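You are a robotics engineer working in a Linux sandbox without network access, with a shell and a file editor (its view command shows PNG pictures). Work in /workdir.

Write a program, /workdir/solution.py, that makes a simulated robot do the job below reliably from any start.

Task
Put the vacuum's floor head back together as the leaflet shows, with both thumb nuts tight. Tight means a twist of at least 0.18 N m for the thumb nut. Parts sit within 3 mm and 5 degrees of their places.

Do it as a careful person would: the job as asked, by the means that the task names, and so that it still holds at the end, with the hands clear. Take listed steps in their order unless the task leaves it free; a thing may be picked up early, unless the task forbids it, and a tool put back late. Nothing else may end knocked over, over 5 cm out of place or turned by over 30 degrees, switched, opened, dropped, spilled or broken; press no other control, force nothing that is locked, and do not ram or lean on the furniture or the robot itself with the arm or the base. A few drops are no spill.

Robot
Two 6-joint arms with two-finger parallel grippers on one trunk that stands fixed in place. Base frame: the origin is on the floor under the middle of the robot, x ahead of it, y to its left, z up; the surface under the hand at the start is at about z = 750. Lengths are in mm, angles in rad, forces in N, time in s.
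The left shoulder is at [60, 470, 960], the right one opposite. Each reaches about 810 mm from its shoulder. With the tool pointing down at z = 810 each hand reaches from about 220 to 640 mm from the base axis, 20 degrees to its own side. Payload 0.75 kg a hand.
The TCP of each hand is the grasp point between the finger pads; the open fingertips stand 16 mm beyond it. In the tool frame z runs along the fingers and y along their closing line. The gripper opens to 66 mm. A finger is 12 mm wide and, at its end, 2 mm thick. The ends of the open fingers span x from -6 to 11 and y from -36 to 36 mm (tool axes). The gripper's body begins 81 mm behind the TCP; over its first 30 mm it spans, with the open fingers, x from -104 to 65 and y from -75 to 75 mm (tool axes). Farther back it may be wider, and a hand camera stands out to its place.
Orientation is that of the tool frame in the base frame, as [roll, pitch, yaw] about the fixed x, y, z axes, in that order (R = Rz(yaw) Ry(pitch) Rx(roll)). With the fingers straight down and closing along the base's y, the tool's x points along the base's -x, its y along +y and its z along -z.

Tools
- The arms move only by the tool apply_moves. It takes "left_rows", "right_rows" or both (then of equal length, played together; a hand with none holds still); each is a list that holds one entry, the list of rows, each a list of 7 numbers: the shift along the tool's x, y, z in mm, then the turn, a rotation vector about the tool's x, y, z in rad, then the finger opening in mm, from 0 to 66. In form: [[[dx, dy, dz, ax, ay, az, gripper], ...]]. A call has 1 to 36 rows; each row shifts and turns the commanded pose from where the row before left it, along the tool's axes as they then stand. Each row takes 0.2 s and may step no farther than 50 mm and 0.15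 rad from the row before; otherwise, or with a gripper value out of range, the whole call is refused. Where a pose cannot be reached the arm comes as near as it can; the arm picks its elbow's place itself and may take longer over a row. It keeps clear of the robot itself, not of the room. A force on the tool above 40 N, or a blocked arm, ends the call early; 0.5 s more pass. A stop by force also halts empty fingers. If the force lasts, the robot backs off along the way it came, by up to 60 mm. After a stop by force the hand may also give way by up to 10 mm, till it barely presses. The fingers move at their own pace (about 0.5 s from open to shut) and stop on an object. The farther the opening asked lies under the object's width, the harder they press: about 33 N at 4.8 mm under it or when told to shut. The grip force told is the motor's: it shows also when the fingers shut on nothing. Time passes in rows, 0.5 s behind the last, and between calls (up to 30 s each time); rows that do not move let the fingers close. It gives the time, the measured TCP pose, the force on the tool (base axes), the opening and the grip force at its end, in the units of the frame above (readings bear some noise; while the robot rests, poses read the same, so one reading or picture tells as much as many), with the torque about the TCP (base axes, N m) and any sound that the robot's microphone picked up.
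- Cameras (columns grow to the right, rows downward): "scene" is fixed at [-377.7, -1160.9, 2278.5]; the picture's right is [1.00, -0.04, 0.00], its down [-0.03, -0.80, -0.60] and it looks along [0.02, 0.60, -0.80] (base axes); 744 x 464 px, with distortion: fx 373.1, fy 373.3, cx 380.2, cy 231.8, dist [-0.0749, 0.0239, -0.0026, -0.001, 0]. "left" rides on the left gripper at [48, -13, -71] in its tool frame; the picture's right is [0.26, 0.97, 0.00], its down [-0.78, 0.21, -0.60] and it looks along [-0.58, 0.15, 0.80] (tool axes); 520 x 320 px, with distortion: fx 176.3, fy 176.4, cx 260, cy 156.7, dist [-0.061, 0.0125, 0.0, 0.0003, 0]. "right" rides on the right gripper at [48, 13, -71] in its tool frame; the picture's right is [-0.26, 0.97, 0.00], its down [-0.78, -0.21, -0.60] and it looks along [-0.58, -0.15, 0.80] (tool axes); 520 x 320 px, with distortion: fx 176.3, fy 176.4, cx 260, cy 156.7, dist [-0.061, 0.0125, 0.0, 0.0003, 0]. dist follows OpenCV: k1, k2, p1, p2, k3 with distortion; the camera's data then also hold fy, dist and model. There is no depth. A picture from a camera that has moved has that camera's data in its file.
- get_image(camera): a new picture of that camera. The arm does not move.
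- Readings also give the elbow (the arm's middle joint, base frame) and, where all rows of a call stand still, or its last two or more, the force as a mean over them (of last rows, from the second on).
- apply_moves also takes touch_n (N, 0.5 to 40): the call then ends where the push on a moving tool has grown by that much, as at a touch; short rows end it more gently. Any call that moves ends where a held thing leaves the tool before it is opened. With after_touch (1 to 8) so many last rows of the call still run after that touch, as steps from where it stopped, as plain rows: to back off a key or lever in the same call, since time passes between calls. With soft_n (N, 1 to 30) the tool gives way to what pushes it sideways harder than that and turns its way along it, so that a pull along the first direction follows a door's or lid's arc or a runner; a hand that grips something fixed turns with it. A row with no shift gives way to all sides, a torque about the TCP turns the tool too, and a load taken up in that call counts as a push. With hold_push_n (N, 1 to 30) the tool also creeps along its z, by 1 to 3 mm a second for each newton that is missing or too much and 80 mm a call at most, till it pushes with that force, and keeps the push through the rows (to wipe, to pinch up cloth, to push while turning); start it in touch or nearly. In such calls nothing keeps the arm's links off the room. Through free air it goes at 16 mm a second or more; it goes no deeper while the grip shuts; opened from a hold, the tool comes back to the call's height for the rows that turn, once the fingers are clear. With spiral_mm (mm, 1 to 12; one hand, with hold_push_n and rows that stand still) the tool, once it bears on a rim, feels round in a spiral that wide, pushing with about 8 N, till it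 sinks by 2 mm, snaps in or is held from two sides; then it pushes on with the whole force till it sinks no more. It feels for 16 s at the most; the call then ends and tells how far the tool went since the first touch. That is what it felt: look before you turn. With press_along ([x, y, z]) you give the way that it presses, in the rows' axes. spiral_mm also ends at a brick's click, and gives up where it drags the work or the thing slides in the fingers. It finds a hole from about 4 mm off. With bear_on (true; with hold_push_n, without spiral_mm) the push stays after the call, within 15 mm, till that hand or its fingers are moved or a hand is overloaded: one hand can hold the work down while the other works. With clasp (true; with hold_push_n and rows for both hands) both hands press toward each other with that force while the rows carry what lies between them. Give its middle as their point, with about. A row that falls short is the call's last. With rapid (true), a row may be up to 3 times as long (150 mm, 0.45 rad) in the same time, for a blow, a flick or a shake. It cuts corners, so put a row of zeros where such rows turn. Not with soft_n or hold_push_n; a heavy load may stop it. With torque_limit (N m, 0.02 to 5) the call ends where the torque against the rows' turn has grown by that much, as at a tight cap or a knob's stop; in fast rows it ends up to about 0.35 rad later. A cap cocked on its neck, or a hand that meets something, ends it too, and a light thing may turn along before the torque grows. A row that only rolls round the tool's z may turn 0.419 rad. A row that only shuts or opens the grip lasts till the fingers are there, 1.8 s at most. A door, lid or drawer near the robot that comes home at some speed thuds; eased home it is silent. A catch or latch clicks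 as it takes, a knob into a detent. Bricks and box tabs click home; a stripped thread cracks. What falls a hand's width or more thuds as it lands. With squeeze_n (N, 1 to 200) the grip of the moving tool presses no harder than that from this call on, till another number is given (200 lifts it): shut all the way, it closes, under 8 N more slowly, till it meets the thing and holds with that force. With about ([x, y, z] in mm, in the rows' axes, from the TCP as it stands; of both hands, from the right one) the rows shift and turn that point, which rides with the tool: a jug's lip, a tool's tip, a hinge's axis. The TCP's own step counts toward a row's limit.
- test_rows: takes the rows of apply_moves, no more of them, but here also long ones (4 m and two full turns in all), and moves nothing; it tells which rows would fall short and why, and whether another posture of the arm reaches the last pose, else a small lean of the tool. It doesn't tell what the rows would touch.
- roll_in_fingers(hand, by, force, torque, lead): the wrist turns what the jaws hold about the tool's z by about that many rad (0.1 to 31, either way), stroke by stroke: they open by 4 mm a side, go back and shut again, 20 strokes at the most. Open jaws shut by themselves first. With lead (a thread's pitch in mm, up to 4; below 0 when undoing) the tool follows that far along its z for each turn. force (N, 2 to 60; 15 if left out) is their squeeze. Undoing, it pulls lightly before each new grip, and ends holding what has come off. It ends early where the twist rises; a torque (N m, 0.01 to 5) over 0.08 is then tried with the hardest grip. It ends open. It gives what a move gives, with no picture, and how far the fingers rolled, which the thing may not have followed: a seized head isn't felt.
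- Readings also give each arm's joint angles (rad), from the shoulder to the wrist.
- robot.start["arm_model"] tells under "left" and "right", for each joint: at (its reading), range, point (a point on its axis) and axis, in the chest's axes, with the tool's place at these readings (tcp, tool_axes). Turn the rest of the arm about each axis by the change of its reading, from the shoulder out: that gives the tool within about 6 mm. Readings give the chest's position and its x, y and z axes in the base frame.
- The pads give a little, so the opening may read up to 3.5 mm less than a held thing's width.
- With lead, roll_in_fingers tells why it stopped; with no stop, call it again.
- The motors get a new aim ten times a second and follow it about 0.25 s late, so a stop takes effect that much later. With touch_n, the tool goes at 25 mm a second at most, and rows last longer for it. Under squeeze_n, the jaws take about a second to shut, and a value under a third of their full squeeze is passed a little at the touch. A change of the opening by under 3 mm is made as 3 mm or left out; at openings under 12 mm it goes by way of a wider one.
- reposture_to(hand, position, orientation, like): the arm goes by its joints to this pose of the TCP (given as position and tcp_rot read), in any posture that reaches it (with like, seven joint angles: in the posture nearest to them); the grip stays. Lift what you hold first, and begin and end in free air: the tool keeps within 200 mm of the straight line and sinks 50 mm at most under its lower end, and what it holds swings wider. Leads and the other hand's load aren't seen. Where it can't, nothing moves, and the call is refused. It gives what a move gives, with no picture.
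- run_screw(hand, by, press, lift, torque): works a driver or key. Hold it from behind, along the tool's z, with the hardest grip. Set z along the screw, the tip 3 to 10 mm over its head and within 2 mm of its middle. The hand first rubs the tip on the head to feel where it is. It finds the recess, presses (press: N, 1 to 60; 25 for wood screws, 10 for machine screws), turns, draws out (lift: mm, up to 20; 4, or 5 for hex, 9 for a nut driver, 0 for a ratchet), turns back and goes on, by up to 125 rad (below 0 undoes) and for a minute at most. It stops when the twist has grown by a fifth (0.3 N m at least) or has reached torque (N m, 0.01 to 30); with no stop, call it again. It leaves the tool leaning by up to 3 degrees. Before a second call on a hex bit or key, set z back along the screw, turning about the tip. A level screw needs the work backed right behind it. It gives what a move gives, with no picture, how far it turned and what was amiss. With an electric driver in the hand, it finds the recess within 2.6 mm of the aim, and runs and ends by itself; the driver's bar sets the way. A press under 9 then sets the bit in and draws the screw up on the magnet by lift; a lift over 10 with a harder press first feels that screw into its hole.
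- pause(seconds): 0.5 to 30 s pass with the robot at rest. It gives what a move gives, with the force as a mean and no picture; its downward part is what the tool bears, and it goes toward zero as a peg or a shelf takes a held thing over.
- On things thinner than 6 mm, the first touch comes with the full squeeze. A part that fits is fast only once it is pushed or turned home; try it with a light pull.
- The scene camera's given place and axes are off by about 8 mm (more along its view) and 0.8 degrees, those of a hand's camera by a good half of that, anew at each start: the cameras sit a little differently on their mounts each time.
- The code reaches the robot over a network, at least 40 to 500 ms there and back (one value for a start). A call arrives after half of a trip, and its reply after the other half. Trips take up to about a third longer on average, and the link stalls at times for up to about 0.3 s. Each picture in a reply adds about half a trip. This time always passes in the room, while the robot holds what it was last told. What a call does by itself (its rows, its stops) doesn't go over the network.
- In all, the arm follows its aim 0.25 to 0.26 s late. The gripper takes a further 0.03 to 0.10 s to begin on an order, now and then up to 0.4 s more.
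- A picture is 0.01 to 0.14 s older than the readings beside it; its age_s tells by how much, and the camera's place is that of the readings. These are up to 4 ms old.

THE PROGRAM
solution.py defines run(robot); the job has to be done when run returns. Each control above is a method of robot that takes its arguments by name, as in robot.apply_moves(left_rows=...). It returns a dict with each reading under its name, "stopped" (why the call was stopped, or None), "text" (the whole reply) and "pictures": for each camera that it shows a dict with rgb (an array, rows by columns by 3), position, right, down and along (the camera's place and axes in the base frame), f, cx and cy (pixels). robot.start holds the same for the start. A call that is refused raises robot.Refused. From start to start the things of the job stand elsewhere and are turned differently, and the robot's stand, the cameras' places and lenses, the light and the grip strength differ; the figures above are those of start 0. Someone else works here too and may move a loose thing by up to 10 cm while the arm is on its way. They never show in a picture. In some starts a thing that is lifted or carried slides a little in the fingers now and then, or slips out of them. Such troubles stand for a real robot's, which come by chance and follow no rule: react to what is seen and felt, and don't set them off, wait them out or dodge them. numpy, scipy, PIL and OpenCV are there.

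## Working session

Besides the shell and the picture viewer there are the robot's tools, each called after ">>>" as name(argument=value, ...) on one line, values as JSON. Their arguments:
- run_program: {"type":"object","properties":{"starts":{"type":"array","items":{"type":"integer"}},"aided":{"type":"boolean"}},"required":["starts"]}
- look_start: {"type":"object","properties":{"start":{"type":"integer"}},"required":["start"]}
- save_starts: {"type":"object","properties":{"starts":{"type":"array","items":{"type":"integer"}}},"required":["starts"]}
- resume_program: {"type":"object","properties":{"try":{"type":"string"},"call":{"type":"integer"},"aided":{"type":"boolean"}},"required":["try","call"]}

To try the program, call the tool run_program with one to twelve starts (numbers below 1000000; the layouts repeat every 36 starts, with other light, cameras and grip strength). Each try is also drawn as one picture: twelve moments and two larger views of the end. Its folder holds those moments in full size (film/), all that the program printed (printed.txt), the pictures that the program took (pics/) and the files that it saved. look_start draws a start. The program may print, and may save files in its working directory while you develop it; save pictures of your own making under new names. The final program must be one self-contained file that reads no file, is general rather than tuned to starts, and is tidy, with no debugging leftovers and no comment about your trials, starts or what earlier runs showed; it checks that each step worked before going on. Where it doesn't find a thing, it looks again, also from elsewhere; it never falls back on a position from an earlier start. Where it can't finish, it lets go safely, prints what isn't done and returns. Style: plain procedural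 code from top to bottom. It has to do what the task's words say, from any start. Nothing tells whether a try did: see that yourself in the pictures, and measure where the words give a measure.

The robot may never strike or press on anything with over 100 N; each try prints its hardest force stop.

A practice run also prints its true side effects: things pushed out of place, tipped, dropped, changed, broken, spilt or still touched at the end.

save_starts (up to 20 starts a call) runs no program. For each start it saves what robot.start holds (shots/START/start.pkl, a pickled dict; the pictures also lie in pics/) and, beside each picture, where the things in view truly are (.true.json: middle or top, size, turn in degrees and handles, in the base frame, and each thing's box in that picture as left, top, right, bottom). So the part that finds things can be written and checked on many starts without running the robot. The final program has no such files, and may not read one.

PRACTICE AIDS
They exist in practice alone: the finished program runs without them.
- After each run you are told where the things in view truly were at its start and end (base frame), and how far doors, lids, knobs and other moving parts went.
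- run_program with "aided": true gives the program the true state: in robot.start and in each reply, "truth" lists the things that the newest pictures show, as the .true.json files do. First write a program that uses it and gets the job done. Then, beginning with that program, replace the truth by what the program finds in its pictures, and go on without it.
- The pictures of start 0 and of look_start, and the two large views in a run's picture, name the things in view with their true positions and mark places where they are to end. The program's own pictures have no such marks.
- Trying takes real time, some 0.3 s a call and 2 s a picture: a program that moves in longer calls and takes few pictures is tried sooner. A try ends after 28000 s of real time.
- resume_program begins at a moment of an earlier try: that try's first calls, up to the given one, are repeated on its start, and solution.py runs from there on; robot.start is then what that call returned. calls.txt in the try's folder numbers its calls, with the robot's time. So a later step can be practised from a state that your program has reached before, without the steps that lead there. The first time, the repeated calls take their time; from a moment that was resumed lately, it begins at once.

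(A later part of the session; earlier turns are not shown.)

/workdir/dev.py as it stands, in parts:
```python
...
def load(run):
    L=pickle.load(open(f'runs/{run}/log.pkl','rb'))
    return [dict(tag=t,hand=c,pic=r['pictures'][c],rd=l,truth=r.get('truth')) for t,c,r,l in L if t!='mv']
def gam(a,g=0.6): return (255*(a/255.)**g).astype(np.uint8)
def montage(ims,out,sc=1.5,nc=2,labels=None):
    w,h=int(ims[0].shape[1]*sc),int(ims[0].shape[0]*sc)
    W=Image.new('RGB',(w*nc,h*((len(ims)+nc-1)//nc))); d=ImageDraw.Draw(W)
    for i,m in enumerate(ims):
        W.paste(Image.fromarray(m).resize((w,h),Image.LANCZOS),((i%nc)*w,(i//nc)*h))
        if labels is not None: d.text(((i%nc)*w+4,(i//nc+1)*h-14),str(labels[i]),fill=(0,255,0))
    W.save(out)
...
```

```bash
cd /workdir && cat mdl0.py; echo ------; cat old/m1.py old/m2.py old/m3.py; echo -----; cat dev.py plot.py
```

```text
from grid0 import *
def prism(poly,z0,z1,axes=(0,1,2),smooth=False):
    poly=np.array(poly,float); n=len(poly); A=np.eye(3)[list(axes)]
    lo=np.c_[poly,np.full(n,z0)]@A; hi=np.c_[poly,np.full(n,z1)]@A
    d=np.roll(poly,-1,0)-poly; N=np.c_[d[:,1],-d[:,0],np.zeros(n)]@A; N/=np.linalg.norm(N,axis=1)[:,None]
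    planes=np.r_[np.c_[N,(N*lo).sum(1)],[[*-A[2],-z0],[*A[2],z1]]]
    E=[]
    for i in range(n):
        j=(i+1)%n
        E+=[(lo[i],lo[j],N[i],-A[2],0),(hi[i],hi[j],N[i],A[2],0),(lo[i],hi[i],N[i-1],N[i],smooth)]
    return planes,E
def box(x0,x1,y0,y1,z0,z1):
    x0,x1=sorted((x0,x1)); y0,y1=sorted((y0,y1))
    return prism([(x0,y0),(x1,y0),(x1,y1),(x0,y1)],z0,z1)
def cyl(a,b,r,z0,z1,axes=(0,1,2),n=24):
    t=np.arange(n)*2*np.pi/n
    return prism(np.c_[a+r*np.cos(t),b+r*np.sin(t)],z0,z1,axes,True)
def inside(solids,X):
    return np.any([(X@p[:,:3].T<p[:,3]).all(1) for p,_ in solids],0)
def make(solids,step=2.,like=None):
    E=[e for _,ee in solids for e in ee]
    cnt=like['cnt'] if like else [max(1,int(np.linalg.norm(e[1]-e[0])/step)) for e in E]
    I=np.repeat(np.arange(len(E)),cnt); t=np.concatenate([(np.arange(c)+.5)/c for c in cnt])[:,None]
    a,b,n1,n2,sm=[np.array([e[k] for e in E])[I] for k in range(5)]
    X=a+t*(b-a); T=(b-a)/np.linalg.norm(b-a,axis=1)[:,None]
    if like: keep=like['keep']; cc=like['cc']
    else:
        occ=[inside(solids,X+.15*(s*n1+u*n2)) for s,u in ((1,1),(1,-1),(-1,1))]; k=np.sum(occ,0)
        keep=(k==0)|((k==2)&(sm==0)); cc=(k==2)
    return dict(solids=solids,X=X[keep],T=T[keep],n1=n1[keep],n2=n2[keep],sm=sm[keep]>0,concave=cc[keep],cnt=cnt,keep=keep,cc=cc)
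def hidden(M,eye,X,skip=.4):
    d=eye-X; d/=np.linalg.norm(d,axis=1)[:,None]; hid=np.zeros(len(X),bool)
    for p,_ in M['solids']:
        den=d@p[:,:3].T; den[np.abs(den)<1e-9]=1e-9; t=(p[:,3]-.05-X@p[:,:3].T)/den
        hid|=np.maximum(np.where(den<0,t,-1e9).max(1),skip)<np.where(den>0,t,1e9).min(1)
    return hid
def visible(M,eye):
    v=eye-M['X']; f1=(v*M['n1']).sum(1)>0; f2=(v*M['n2']).sum(1)>0
    ok=np.where(M['sm'],f1!=f2,f1|f2|M['concave']); i=np.nonzero(ok)[0]
    return i[~hidden(M,eye,M['X'][i])]
def prep(p):
    if 'sq' not in p:
        p['sq']=cv2.GaussianBlur(p['rgb'].astype(np.float32),(0,0),.6)
    return p['sq']
def measure(p,uv,nrm,rng,thr=2.5):
    s=np.arange(-rng-1,rng+1.01,.5); tg=nrm[:,::-1]*[1,-1]
    prof=sum(samp(prep(p),(uv+k*tg)[:,None]+s[None,:,None]*nrm[:,None]) for k in (-1.2,0,1.2))/3
    g=np.linalg.norm(prof[:,2:]-prof[:,:-2],axis=2); s=s[1:-1]
    pk=(g[:,1:-1]>=g[:,2:])&(g[:,1:-1]>g[:,:-2])&(g[:,1:-1]>thr)
    sc=pk*np.sqrt(g[:,1:-1])*np.exp(-.5*(s[1:-1]/(rng*.6))**2); j=sc.argmax(1)+1; I=np.arange(len(uv))
    a,b,c=g[I,j-1],g[I,j],g[I,j+1]
    return s[j]+.25*(a-c)/np.minimum(a-2*b+c,-1e-6),np.where(sc.max(1)>0,b,0)
def control(p,C,M,T,mask=None):
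    eye=(C[0]-T[0])@T[1]; i=visible(M,eye); X=M['X'][i]@T[1].T+T[0]
    uv=proj(p,C,X); tg=proj(p,C,X+M['T'][i]@T[1].T*.5)-uv; L=np.linalg.norm(tg,axis=1)
    ok=(uv[:,0]>4)&(uv[:,0]<515)&(uv[:,1]>4)&(uv[:,1]<315)&(((X-C[0])@C[1])[:,2]>20)&(L>.15)
    if mask is not None: ok&=samp(mask,uv)<1
    tg=tg[ok]/L[ok,None]
    return i[ok],uv[ok],tg[:,::-1]*[1,-1]
def overlay(p,C,items,sc=3,mask=None,g=.7):
    im=cv2.resize(gam(p['rgb'],g),None,fx=sc,fy=sc,interpolation=cv2.INTER_CUBIC)
    for M,T in items:
        for u in control(p,C,M,T,mask)[1]: cv2.circle(im,tuple(((u+.5)*sc-.5).round().astype(int).tolist()),1 if sc>2.5 else 0,(0,255,255),-1)
    return im
def fmask(D,h):
    a=np.percentile([d['pic']['rgb'].max(2) for d in D if d['hand']==h],75,axis=0)
    return cv2.dilate(((a<75)*255).astype(np.uint8),np.ones((9,9)))
def fitdims(build,par,views,T,masks,rngs=(5,4,3,2,2,1.5),free=None,pose=(0,1,5)):
    par=dict(par); keys=free if free is not None else list(par)
    for rng in rngs:
        M=make(build(par)); dM=[(make(build({**par,k:par[k]+.01}),like=M)['X']-M['X'])*100 for k in keys]; JJ=[];rr=[];ww=[]
        for d,C in views:
            p=d['pic']; i,uv,n=control(p,C,M,T,masks[d['hand']])
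            if len(i)==0: continue
            off,st=measure(p,uv,n,rng); X=M['X'][i]@T[1].T+T[0]
            G=np.stack([((proj(p,C,X+e*.1)-uv)*n).sum(1)*10 for e in np.eye(3)],1)
            Jp=np.c_[G,np.cross(X-T[0],G)/100][:,list(pose)]
            JJ.append(np.c_[np.array([(dm[i]@T[1].T*G).sum(1) for dm in dM]).T.reshape(len(i),-1),Jp]); rr.append(off); ww.append(np.minimum(st/15,1)/(1+(off/(rng*.4))**2)**2)
        J=np.vstack(JJ); r=np.concatenate(rr); w=np.concatenate(ww); H=(J.T*w)@J+np.eye(J.shape[1])*2
        dx=np.linalg.solve(H,(J.T*w)@r)
        for k,v in zip(keys,dx): par[k]+=v
        e=np.zeros(6); e[list(pose)]=dx[len(keys):]; T=(T[0]+e[:3],Rot.from_rotvec(e[3:]/100).as_matrix()@T[1])
    print({k:round(float(v),2) for k,v in par.items()},T[0],np.degrees(Rot.from_matrix(T[1]).as_rotvec()),'rms',np.sqrt((w*r*r).sum()/w.sum()).round(2))
    return par,T
D=load('008_start0'); CC=[(c-[490-0,0,759]+[0,0,0]-[5,0,0],R) for c,R in pickle.load(open('c008.pkl','rb'))]
MASK={h:fmask(D,h) for h in SH}
------
from mdl0 import *
def housing(p):
    g=lambda k:p[k]
    s=[box(p['xn'],p['xf'],-p['hy'],p['hy'],0,p['zf']),box(p['xn'],p['w1'],-p['hy'],p['hy'],p['zf'],p['zw']),box(p['w2'],p['w3'],-p['hy'],p['hy'],p['zf'],p['zw']),
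       box(p['w3'],p['xf'],-p['ni'],p['ni'],p['zf'],p['zd'])]
    for k in (1,-1):
        for a,b in ((p['r0'],p['r1']),(p['r2'],p['hy'])):
            s+=[box(p['w1'],p['w1']+p['rd'],k*a,k*b,p['zf'],p['zr']),box(p['w2']-p['rd'],p['w2'],k*a,k*b,p['zf'],p['zr'])]
        s+=[box(p['w3'],p['xf'],k*p['no'],k*p['hy'],p['zf'],p['zd']),box(p['w3'],p['p0'],k*p['pi'],k*p['po'],p['zf'],p['zd']),box(p['p1'],p['xf'],k*p['pi'],k*p['po'],p['zf'],p['zd'])]
        for a,b in ((p['ni'],p['pi']),(p['po'],p['no'])):
            s+=[box(p['w3'],p['n0'],k*a,k*b,p['zf'],p['zd']),box(p['n1'],p['xf'],k*a,k*b,p['zf'],p['zd']),box(p['n0'],p['n1'],k*a,k*b,p['zf'],p['zn'])]
        s+=[cyl(p['sx'],k*p['sy'],p['sr'],p['zd'],p['zs'],n=12)]
    return s
par=dict(xn=-93,xf=27,hy=125,zf=4,w1=-89,zw=40,w2=-41,w3=-37,zd=29,r0=107,r1=110,r2=122.5,rd=4,zr=40,ni=83,no=117,pi=91,po=109,p0=-25,p1=19,n0=-6,n1=0,zn=23,sx=-3,sy=50,sr=3,zs=45)
if __name__=='__main__':
    V=[(d,C) for d,C in zip(D,CC) if d['tag']=='housing']
    T=(np.zeros(3),np.eye(3)); M=make(housing(par))
    montage([overlay(D[i]['pic'],CC[i],[(M,T)],3)[:600] for i in (2,6,31,34)],'pics/a.png',.6,2)
from m1 import *
V=[(d,C) for d,C in zip(D,CC) if d['tag']=='housing' or d['tag']=='nut']
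par.update(xn=-90,xf=30,w1=-86,w2=-38,w3=-34,zw=40,rd=4,zd=30,r0=107,r1=110,r2=123,ni=80.5,no=116,pi=89,po=107,p0=-24,p1=20,n0=-5.5,n1=1.5,sx=-2,sy=52,sr=3,zs=45); par.pop('zr')
def h2(p): return housing({**p,'zr':p['zw']})
T=(np.zeros(3),np.eye(3))
par,T=fitdims(h2,par,V,T,MASK,rngs=(2,2,1.5,1.5),pose=(1,5))
# plate
def plate(p):
    s=[]; z0=p['zu']-4
    s+=[box(p['xn'],p['a0'],-p['hy'],p['hy'],p['zb'],p['zu']),box(p['a1'],p['xs'],-p['hy'],p['hy'],p['zb'],p['zu']),box(p['xs']-3,p['xs'],-p['hy'],p['hy'],p['z0'],p['zb'])]
    s+=[box(p['xs'],p['xf'],-p['si'],p['si'],p['z0'],p['zl']),box(p['xs'],p['rx'],-p['ry'],p['ry'],p['zl'],p['zr'])]
    for k in (1,-1):
        s+=[box(p['a0'],p['a1'],k*p['b0'],k*p['b1'],p['zb'],p['zu']),box(p['a0'],p['a1'],k*p['b2'],k*p['hy'],p['zb'],p['zu'])]
        s+=[box(p['xs'],p['xf'],k*p['so'],k*p['hy'],p['z0'],p['zl']),box(p['xs'],p['s0'],k*p['si'],k*p['so'],p['z0'],p['zl']),box(p['s1'],p['xf'],k*p['si'],k*p['so'],p['z0'],p['zl'])]
        s+=[cyl(p['hx'],k*p['hh'],p['hr'],p['zl'],p['zl']+.2,n=12)]
    return s
pp=dict(xn=-60,xf=60,hy=125,zu=23,zb=19,z0=8,zl=12,a0=-48,a1=-16,xs=-1,b0=33,b1=39,b2=102,si=88,so=108,s0=6,s1=50,ry=15,rx=60,zr=22,hx=28,hh=52,hr=3.5)
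V=[(d,C) for d,C in zip(D,CC) if d['tag']=='plate' and d is not D[15]]
T=(np.array([45,-295,0.]),np.eye(3))
pp,T=fitdims(plate,pp,V,T,MASK,rngs=(5,4,3,3,2,2,1.5,1.5),pose=(1,5))
M=make(plate(pp),1.5)
montage([overlay(D[i]['pic'],CC[i],[(M,T)],3)[:570,150:1350] for i in (15,16,17,18,20,19)],'pics/a.png',.75,2)
from mdl0 import *
def block(p):
    s=[box(-p['t'],p['t'],-p['l'],p['l'],0,p['zn'])]
    for k in (1,-1): s+=[box(-p['t'],p['t'],k*p['n'],k*p['l'],p['zn'],p['h'])]
    return s
def wheel(p): return [cyl(0,p['r'],p['r'],-p['t'],p['t'],(1,2,0)),cyl(0,p['r'],p['a'],-p['l'],p['l'],(1,2,0),12),cyl(0,p['r'],p['hr'],-p['t']-.3,p['t']+.3,(1,2,0))]
def nut(p): return [cyl(0,0,p['r'],0,p['h']),cyl(0,0,p['b'],p['h'],p['h']+.2,n=12)]
def roller(p): return [cyl(0,p['z'],p['r'],-p['t'],p['t'],(1,2,0)),cyl(0,p['z'],p['a'],-p['l'],p['l'],(1,2,0),12)]
ims=[]
def show(M,T,idx,half=45):
    for i in idx:
        c=proj(D[i]['pic'],CC[i],T[0]+[0,0,18]).round().astype(int); im=overlay(D[i]['pic'],CC[i],[(M,T)],5,g=.55)
        im=np.pad(im,((500,500),(500,500),(0,0))); ims.append(im[500+(c[1]-half)*5:500+(c[1]+half)*5,500+(c[0]-half)*5:500+(c[0]+half)*5])
for b,p,T,idx in [(block,dict(t=6,l=23.5,zn=20,n=5,h=36),(np.array([371-485,345,0.]),Rz(52)),[39,40,41,42]),
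   (wheel,dict(r=20,t=7,a=2.5,l=16,hr=13),(np.array([303-485,-333,0.]),Rz(-46)),[25,26,27,28]),
   (nut,dict(r=13,h=12,b=3),(np.array([422-485,-162,0.]),Rz(0)),[21,22,4,5]),
   (roller,dict(z=15.5,r=14,t=106,a=4,l=120),(np.array([575-485,250,0.]),Rz(-178)),[44,45,46,47])]:
    p,T=fitdims(b,p,[(D[i],CC[i]) for i in idx],T,MASK,rngs=(4,3,3,2,2,1.5,1.5),pose=(0,1,5))
    M=make(b(p),2)
    if b is roller:
        show(M,T,[45]); ims.append(overlay(D[46]['pic'],CC[46],[(M,T)],3)[:450,600:1050]); ims.append(overlay(D[46]['pic'],CC[46],[(M,T)],3)[:450,1000:1450]); ims.append(overlay(D[44]['pic'],CC[44],[(M,T)],3)[:450,500:950])
    else: show(M,T,idx)
montage(ims,'pics/a.png',.9,4)
-----
from base import *
from PIL import Image, ImageDraw
def load(run):
    L=pickle.load(open(f'runs/{run}/log.pkl','rb'))
    return [dict(tag=t,hand=c,pic=r['pictures'][c],rd=l,truth=r.get('truth')) for t,c,r,l in L if t!='mv']
def gam(a,g=0.6): return (255*(a/255.)**g).astype(np.uint8)
def montage(ims,out,sc=1.5,nc=2,labels=None):
    w,h=int(ims[0].shape[1]*sc),int(ims[0].shape[0]*sc)
    W=Image.new('RGB',(w*nc,h*((len(ims)+nc-1)//nc))); d=ImageDraw.Draw(W)
    for i,m in enumerate(ims):
        W.paste(Image.fromarray(m).resize((w,h),Image.LANCZOS),((i%nc)*w,(i//nc)*h))
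        if labels is not None: d.text(((i%nc)*w+4,(i//nc+1)*h-14),str(labels[i]),fill=(0,255,0))
    W.save(out)
def cam_of(p):
    R=np.array([p['right'],p['down'],p['along']]).T; U,_,V=np.linalg.svd(R)
    return np.array(p['position'],float),U@V
def proj(p,C,X):
    Y=(X-C[0])@C[1]; z=np.maximum(Y[...,2],1e-3); x=Y[...,0]/z; y=Y[...,1]/z; r2=np.minimum(x*x+y*y,5); k=p['dist']
    f=1+k[0]*r2+k[1]*r2*r2
    return np.stack([p['cx']+p['f']*(x*f+2*k[2]*x*y+k[3]*(r2+2*x*x)),p['cy']+p['fy']*(y*f+k[2]*(r2+2*y*y)+2*k[3]*x*y)],-1)
def rect(p,C,z,x0,x1,y0,y1,res=.5,img=None):
    xs=np.arange(x1,x0,-res); ys=np.arange(y1,y0,-res)
    X=np.stack([*np.meshgrid(xs,ys,indexing='ij'),np.full((len(xs),len(ys)),z)],-1)
    uv=proj(p,C,X).astype(np.float32)
    return cv2.remap(p['rgb'] if img is None else img,uv[...,0],uv[...,1],cv2.INTER_CUBIC)
def ticks(im,x0,x1,y0,y1,res,step=50,col=(0,255,0),full=False):
    im=im.copy()
    for x in np.arange(np.ceil(x0/step)*step,x1,step):
        v=int(round((x1-x)/res)); cv2.putText(im,str(int(x)),(0,v),0,.35,col)
        for y in np.arange(np.ceil(y0/step)*step,y1,step):
            u=int(round((y1-y)/res)); cv2.drawMarker(im,(u,v),col,cv2.MARKER_CROSS,4,1)
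    for y in np.arange(np.ceil(y0/step)*step,y1,step):
        u=int(round((y1-y)/res)); cv2.putText(im,str(int(y)),(u,10),0,.35,col)
    return im
def ridge(rgb,s=1.1):
    g=np.log(cv2.GaussianBlur(rgb.astype(np.float32).mean(2),(0,0),s)+8)
    a=cv2.Sobel(g,-1,2,0,ksize=1); b=cv2.Sobel(g,-1,0,2,ksize=1); c=cv2.Sobel(g,-1,1,1,ksize=3)/4
    return -(a+b)/2+np.sqrt(((a-b)/2)**2+c*c)
import numpy as np, cv2
def plot(series,w=500,h=300,title=''):
    im=np.full((h,w,3),255,np.uint8); A=np.vstack([np.c_[x,y] for x,y,*_ in series]); lo,hi=A.min(0),A.max(0); hi=np.maximum(hi,lo+1e-6)
    f=lambda x,y:np.c_[35+(np.asarray(x)-lo[0])/(hi[0]-lo[0])*(w-45),h-20-(np.asarray(y)-lo[1])/(hi[1]-lo[1])*(h-35)].astype(np.int32)
    for a in (0,1):
        st=10**np.floor(np.log10((hi[a]-lo[a])/2)); st*= 2 if (hi[a]-lo[a])/st>10 else 1
        for v in np.arange(np.ceil(lo[a]/st)*st,hi[a],st):
            P=f([v,v],[lo[1],hi[1]]) if a==0 else f([lo[0],hi[0]],[v,v]); cv2.polylines(im,[P],False,(220,220,220)); cv2.putText(im,'%g'%round(v,4),(int(P[0,0])-8,h-5) if a==0 else (0,int(P[0,1])+3),0,.35,(0,0,0))
    cols=[(0,0,220),(200,0,0),(0,150,0),(0,140,255),(160,0,160),(100,100,0)]
    for k,(x,y,*o) in enumerate(series):
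        P=f(x,y)
        if not o: cv2.polylines(im,[P],False,cols[k%6],1,cv2.LINE_AA)
        for p in P: cv2.circle(im,tuple(p.tolist()),2 if o else 1,cols[k%6],-1)
    cv2.putText(im,title,(40,12),0,.45,(0,0,0)); return im
def sheet(ims,nc,out='pics/a.png'):
    while len(ims)%nc: ims.append(ims[0]*0+255)
    cv2.imwrite(out,np.vstack([np.hstack(ims[i:i+nc]) for i in range(0,len(ims),nc)]))
```

View /workdir/start0/pics/000_scene.png

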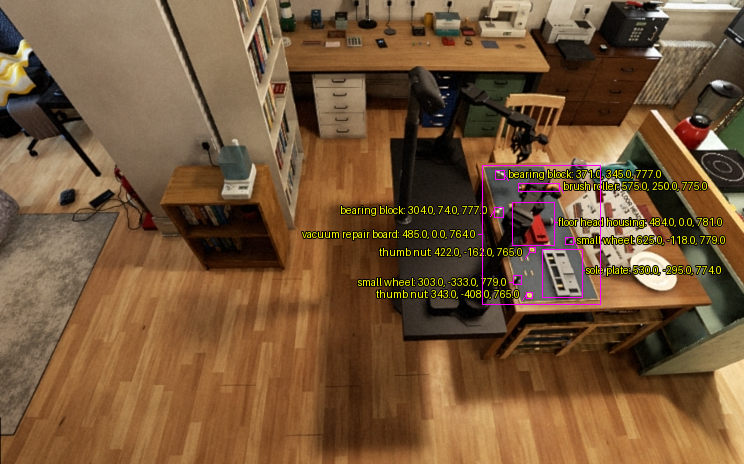

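```bash
cd /workdir && cat tab.py; python - <<'E'
import json,glob
j=json.load(open(glob.glob('shots/5/**/*scene.true.json',recursive=True)[0]))
print(json.dumps(j)[:3000])
E
python - <<'E'
import pickle,numpy as np
from dev import montage,gam
K=pickle.load(open('/workdir/runs/016_start5/keep.pkl','rb'))
montage([gam(v['rgb'],.7) for v in K['views']],'/workdir/pics/a.png',.9,4)
E
```

```text
import json,glob,sys,pickle
for s in range(36):
    seen={}
    try:
        for c in ['scene','left','right']:
            for t in json.load(open(f'shots/{s}/pics/000_{c}.true.json'))['things']:
                seen[(t['name'],tuple(t['centre']))]=t
    except FileNotFoundError: continue
    d=pickle.load(open(f'shots/{s}/start.pkl','rb'))
    print('start',s,d['left_position'],d['right_position'],d['chest position'],d['pictures']['scene']['position'],d['pictures']['scene']['f'],d['pictures']['left']['f'],d['pictures']['right']['f'])
    for k in sorted(seen):
        t=seen[k];print('   ',t['name'],t['centre'],t['size'],t['yaw'],t['tilt'],{a:b for a,b in t.items() if a not in('name','centre','size','yaw','tilt','box','foot_top_z')} or '')
{"time_s": 0.0, "things": [{"name": "bearing block", "centre": [331.0, 259.0, 777.0], "size": [12.0, 47.0, 36.0], "yaw": 29.0, "tilt": 0, "foot_top_z": [759.0, 795.0], "box": [490, 189, 498, 201]}, {"name": "small wheel", "centre": [624.0, -260.0, 779.0], "size": [32.0, 40.0, 40.0], "yaw": 165.0, "tilt": 0, "foot_top_z": [759.0, 799.0], "box": [574, 280, 582, 289]}, {"name": "bearing block", "centre": [334.0, 101.0, 777.0], "size": [12.0, 47.0, 36.0], "yaw": 29.0, "tilt": 0, "foot_top_z": [759.0, 795.0]}, {"name": "small wheel", "centre": [411.0, -172.0, 779.0], "size": [32.0, 40.0, 40.0], "yaw": 33.0, "tilt": 0, "foot_top_z": [759.0, 799.0], "box":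 [521, 261, 530, 270]}, {"name": "brush roller", "centre": [519.0, 425.0, 775.0], "size": [240.0, 31.0, 31.0], "yaw": 134.0, "tilt": 0, "foot_top_z": [759.0, 790.0], "box": [507, 163, 544, 187]}, {"name": "sole plate", "centre": [530.0, -245.0, 774.0], "size": [250.0, 120.0, 15.0], "yaw": -90.0, "tilt": 0, "foot_top_z": [767.0, 782.0], "box": [536, 256, 577, 309]}, {"name": "thumb nut", "centre": [300.0, -347.0, 765.0], "size": [26.0, 26.0, 12.0], "yaw": 138.0, "tilt": 0, "foot_top_z": [759.0, 771.0], "box": [501, 298, 508, 305]}, {"name": "thumb nut", "centre": [289.0, -285.0, 761.0], "size": [26.0, 26.0, 12.0], "yaw": 151.0, "tilt": 43, "foot_top_z": [745.0, 777.0], "box": [496, 286, 502, 292]}, {"name": "floor head housing", "centre": [484.0, 50.0, 781.0], "size": [250.0, 183.0, 45.0], "yaw": -90.0, "tilt": 0, "foot_top_z": [759.0, 804.0], "box": [513, 207, 553, 251]}, {"name": "vacuum repair board", "centre": [485.0, 50.0, 764.0], "size": [880.0, 380.0, 28.0], "yaw": -90.0, "tilt": 0, "foot_top_z": [750.0, 778.0], "box": [481, 167, 597, 318]}]}
```

View /workdir/pics/a.png

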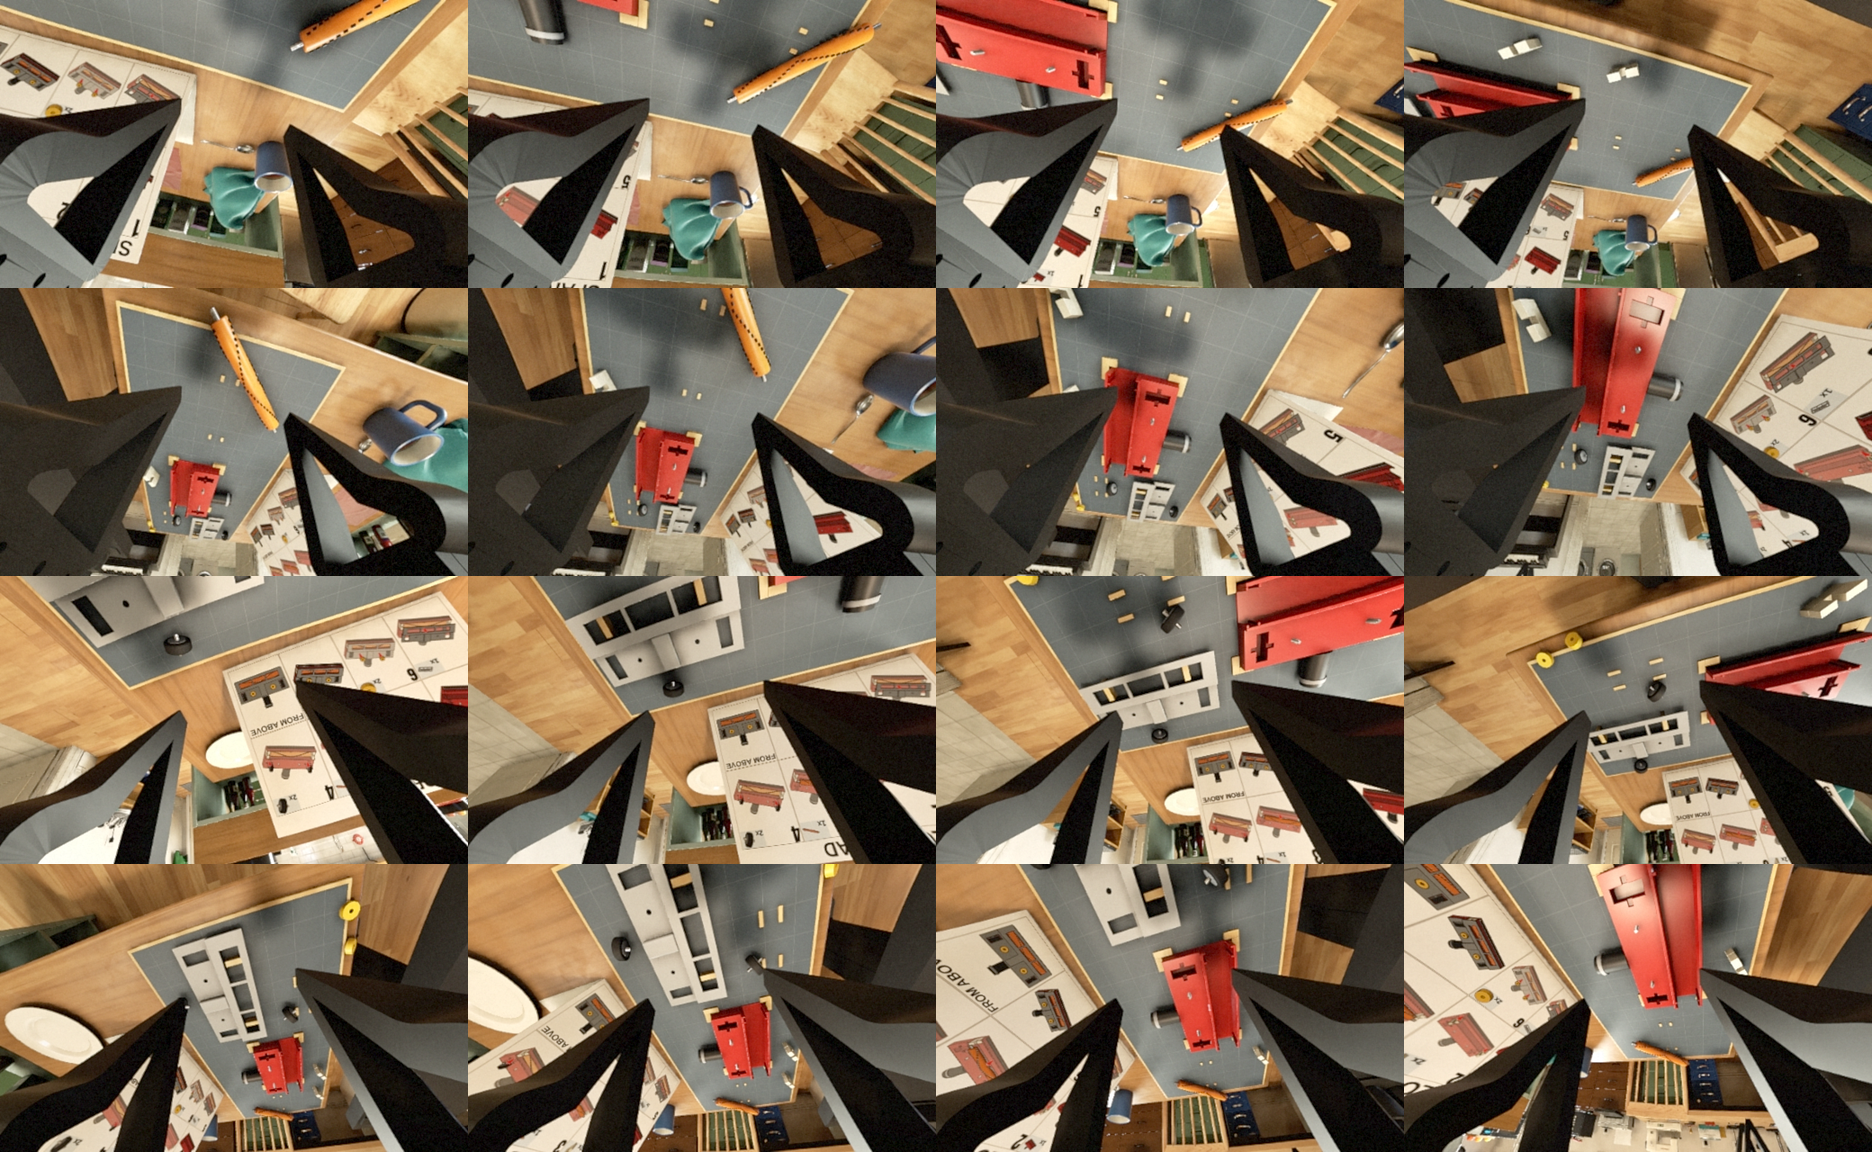

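```bash
cd /workdir && cat > lay.py <<'E'
import json,glob,sys,pickle,numpy as np
def layout(s):
    seen={}
    for c in ['scene','left','right']:
        for t in json.load(open(f'/workdir/shots/{s%36}/pics/000_{c}.true.json'))['things']:
            seen[(t['name'],tuple(t['centre']))]=t
    return [seen[k] for k in sorted(seen)]
SHORT={'bearing block':'B','small wheel':'W','brush roller':'R','sole plate':'P','thumb nut':'N'}
if __name__=='__main__':
  for s in range(36):
    L=layout(s); b=[t for t in L if 'board' in t['name']][0]['centre']
    out=f'{s} ({b[0]:.0f},{b[1]:.0f})'
    for t in L:
        if t['name'] in SHORT:
            c=np.array(t['centre'])-[b[0],b[1],759]
            out+=f" {SHORT[t['name']]}{c[0]:.0f},{c[1]:.0f},{c[2]:.0f}"+(f"/{t['yaw']:.0f}" if t['name']!='thumb nut' else '')+(f"t{t['tilt']:.0f}" if t['tilt'] else '')
    print(out)
E
python lay.py
```

```text
0 (485,0) B-181,74,18/138 B-114,345,18/52 R90,250,16/-178 W-182,-333,20/-46 W140,-118,20/130 P45,-295,15/-90 N-142,-408,6 N-63,-162,6
1 (485,0) B-174,52,18/84 B-160,236,18/177 R38,283,16/132 W-179,-222,20/-131 W-170,-296,20/13 P45,-295,15/-90 N-186,-351,6 N-53,-429,6
2 (485,-50) B-203,144,9/12 B-144,334,18/-90 R-25,285,16/178 W-141,-340,20/57 W-76,-212,20/46 P87,-295,13/-109t2 N-167,-258,6 N-127,-140,6
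3 (535,0) B-164,125,18/129 B-133,336,18/68 R45,270,16/-16 W-173,-208,20/-9 W-163,28,20/52 P45,-295,15/-90 N-171,-156,6 N120,-135,6
4 (485,50) B-172,138,18/29 B-139,-36,18/178 R-50,236,16/-47t9 W-138,-149,20/139 W-116,-432,20/124 P45,-295,15/-90 N-106,-359,6 N-53,-257,6
5 (485,50) B-154,209,18/29 B-151,51,18/29 R34,375,16/134 W-74,-222,20/33 W139,-310,20/165 P45,-295,15/-90 N-196,-335,2t43 N-185,-397,6
6 (535,50) B-147,289,18/164 B-127,356,18/-176 R44,248,16/-50 W-138,38,20/155 W-58,-340,20/-13 P45,-295,15/-90 N-200,-353,0t25 N-84,-417,6
7 (485,-50) B-180,318,18/28 B-169,34,18/124 R40,370,16/62 W-172,-349,20/-134 W-142,-113,20/-93 P115,-291,7/-88 N-147,-167,6 N134,-134,6
8 (485,50) B-181,297,18/-151 B-119,277,18/132 R82,328,16/70 W-179,-337,20/-164 W-167,-26,20/-115 P45,-295,15/-90 N-199,-212,1t33 N-114,-254,6
9 (485,50) B-183,58,18/93 B-182,215,18/-102 R65,358,16/97 W-171,-350,20/66 W-86,-161,20/-175 P45,-295,15/-90 N-86,-427,6 N-54,-214,6
10 (485,-50) B-175,128,18/147 B-126,336,18/-168 R-105,345,16/102t67 W-176,-340,20/-117 W-129,-405,20/-1 P45,-295,15/-90 N131,-107,6 N136,-158,6
11 (485,50) B-164,-83,18/57 B-143,14,18/11 R-55,351,16/-118 W-60,-168,20/-28 W130,-92,20/-173 P45,-295,15/-90 N-196,-278,3t43 N-110,-428,6
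12 (485,100) B-172,97,18/-72 B-128,237,18/61 R53,352,16/-173 W-144,40,20/-123 W-91,-188,20/-122 P132,-357,10/-10t3 N-130,-322,6 N-89,-243,6
13 (485,50) B-164,177,18/107 B-122,72,18/-180 R98,301,16/-156 W-68,-363,20/0 W-52,-188,20/176 P45,-295,15/-90 N-181,-148,6 N-155,-446,2t44
14 (535,50) B-189,126,18/82 B-143,190,18/-177 R132,336,16/106t21 W-162,-79,20/179 W-148,-431,20/153 P45,-295,15/-90 N-67,-194,6 N151,-233,6
15 (485,-50) B-182,226,18/27 B-137,52,18/-127 R76,325,16/131 W-105,-418,20/-83 W-60,-290,20/-9 P45,-295,15/-90 N-179,-117,6 N-144,-274,6
16 (485,50) B-170,-47,18/179 B-109,171,18/-50 R99,407,16/119t67 W-184,37,20/-58 W-179,-342,20/-2 P87,-340,15/-94 N-181,-243,6 N-119,-336,6
17 (585,100) B-182,-87,18/-155 B-114,177,18/-16 R39,302,16/-18 W-173,-368,20/-6 W-157,51,20/42 P45,-295,15/-90 N-86,-336,6 N134,-257,6
18 (485,-50) B-134,83,18/-64 B-124,231,18/85 R49,327,16/-17 W-121,-183,20/-1 W-53,-208,20/160 P97,-301,16/-82t7 N-196,-196,3t42 N-196,-55,2t44
19 (485,-50) B-180,268,18/121 B-136,180,18/-32 R87,276,16/24 W-139,-110,20/38 W-56,-315,20/-95 P45,-295,15/-90 N-157,-271,6 N-138,-395,6
20 (535,-50) B-158,179,18/123 B-134,305,18/2 R2,361,18/112t1 W-174,-393,20/-146 W-78,-295,20/-90 P45,-295,15/-90 N-146,-323,6 N154,-132,6
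21 (535,-50) B-185,-10,18/-160 B-157,124,18/-155 R66,342,16/-170t42 W-187,-113,20/-116 W-64,-171,20/-14 P104,-272,15/88 N-171,-415,6 N-119,-434,6
22 (485,-50) B-166,281,18/104 B-163,155,18/-163 R-67,334,16/76 W-150,-327,20/41 W-79,-307,20/-172 P45,-295,15/-90 N-168,-260,6 N-61,-195,6
23 (535,-50) B-175,338,18/54 B-127,338,18/-173 R22,181,16/11 W-155,32,20/-3 W-152,-266,20/47 P45,-295,15/-90 N-81,-180,6 N128,-77,6
24 (535,100) B-155,79,18/104 B-128,19,18/171 R-84,322,16/4 W-133,-388,20/-10 W138,-210,20/-5 P45,-295,15/-90 N-177,-181,6 N-85,-156,6
25 (485,0) B-142,226,18/28 B-137,371,18/-19 R29,328,16/60 W-175,-279,20/92 W-151,-17,20/13 P45,-295,15/-90 N-151,-438,6 N138,-117,6
26 (535,0) B-188,199,18/129 B-105,387,18/-130 R59,314,16/30 W-130,-140,20/-32 W130,-98,20/-106 P99,-331,15/91 N-178,-381,6
27 (485,0) B-185,134,18/63 B-134,137,18/-162 R-71,299,16/24 W-149,40,20/72 W-135,-318,20/-44 P45,-295,15/-90 N-145,-377,6 N-131,-165,6
28 (535,0) B-180,347,18/-93 B128,112,18/-143 R72,272,16/116 W-134,-365,20/-4 W-70,-225,20/151 P78,-352,13/2t3 N-196,-170,2t46 N-131,-179,6
29 (485,-50) B-182,182,18/122 B-158,-106,18/89 R-5,201,16/-3 W-143,22,20/3 W-93,-321,20/-178 P45,-295,15/-90 N-71,-386,6 N-45,-302,6Traceback (most recent call last):
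  File "/workdir/lay.py", line 11, in <module>
    L=layout(s); b=[t for t in L if 'board' in t['name']][0]['centre']
                   ~~~~~~~~~~~~~~~~~~~~~~~~~~~~~~~~~~~~~~^^^
IndexError: list index out of range
```

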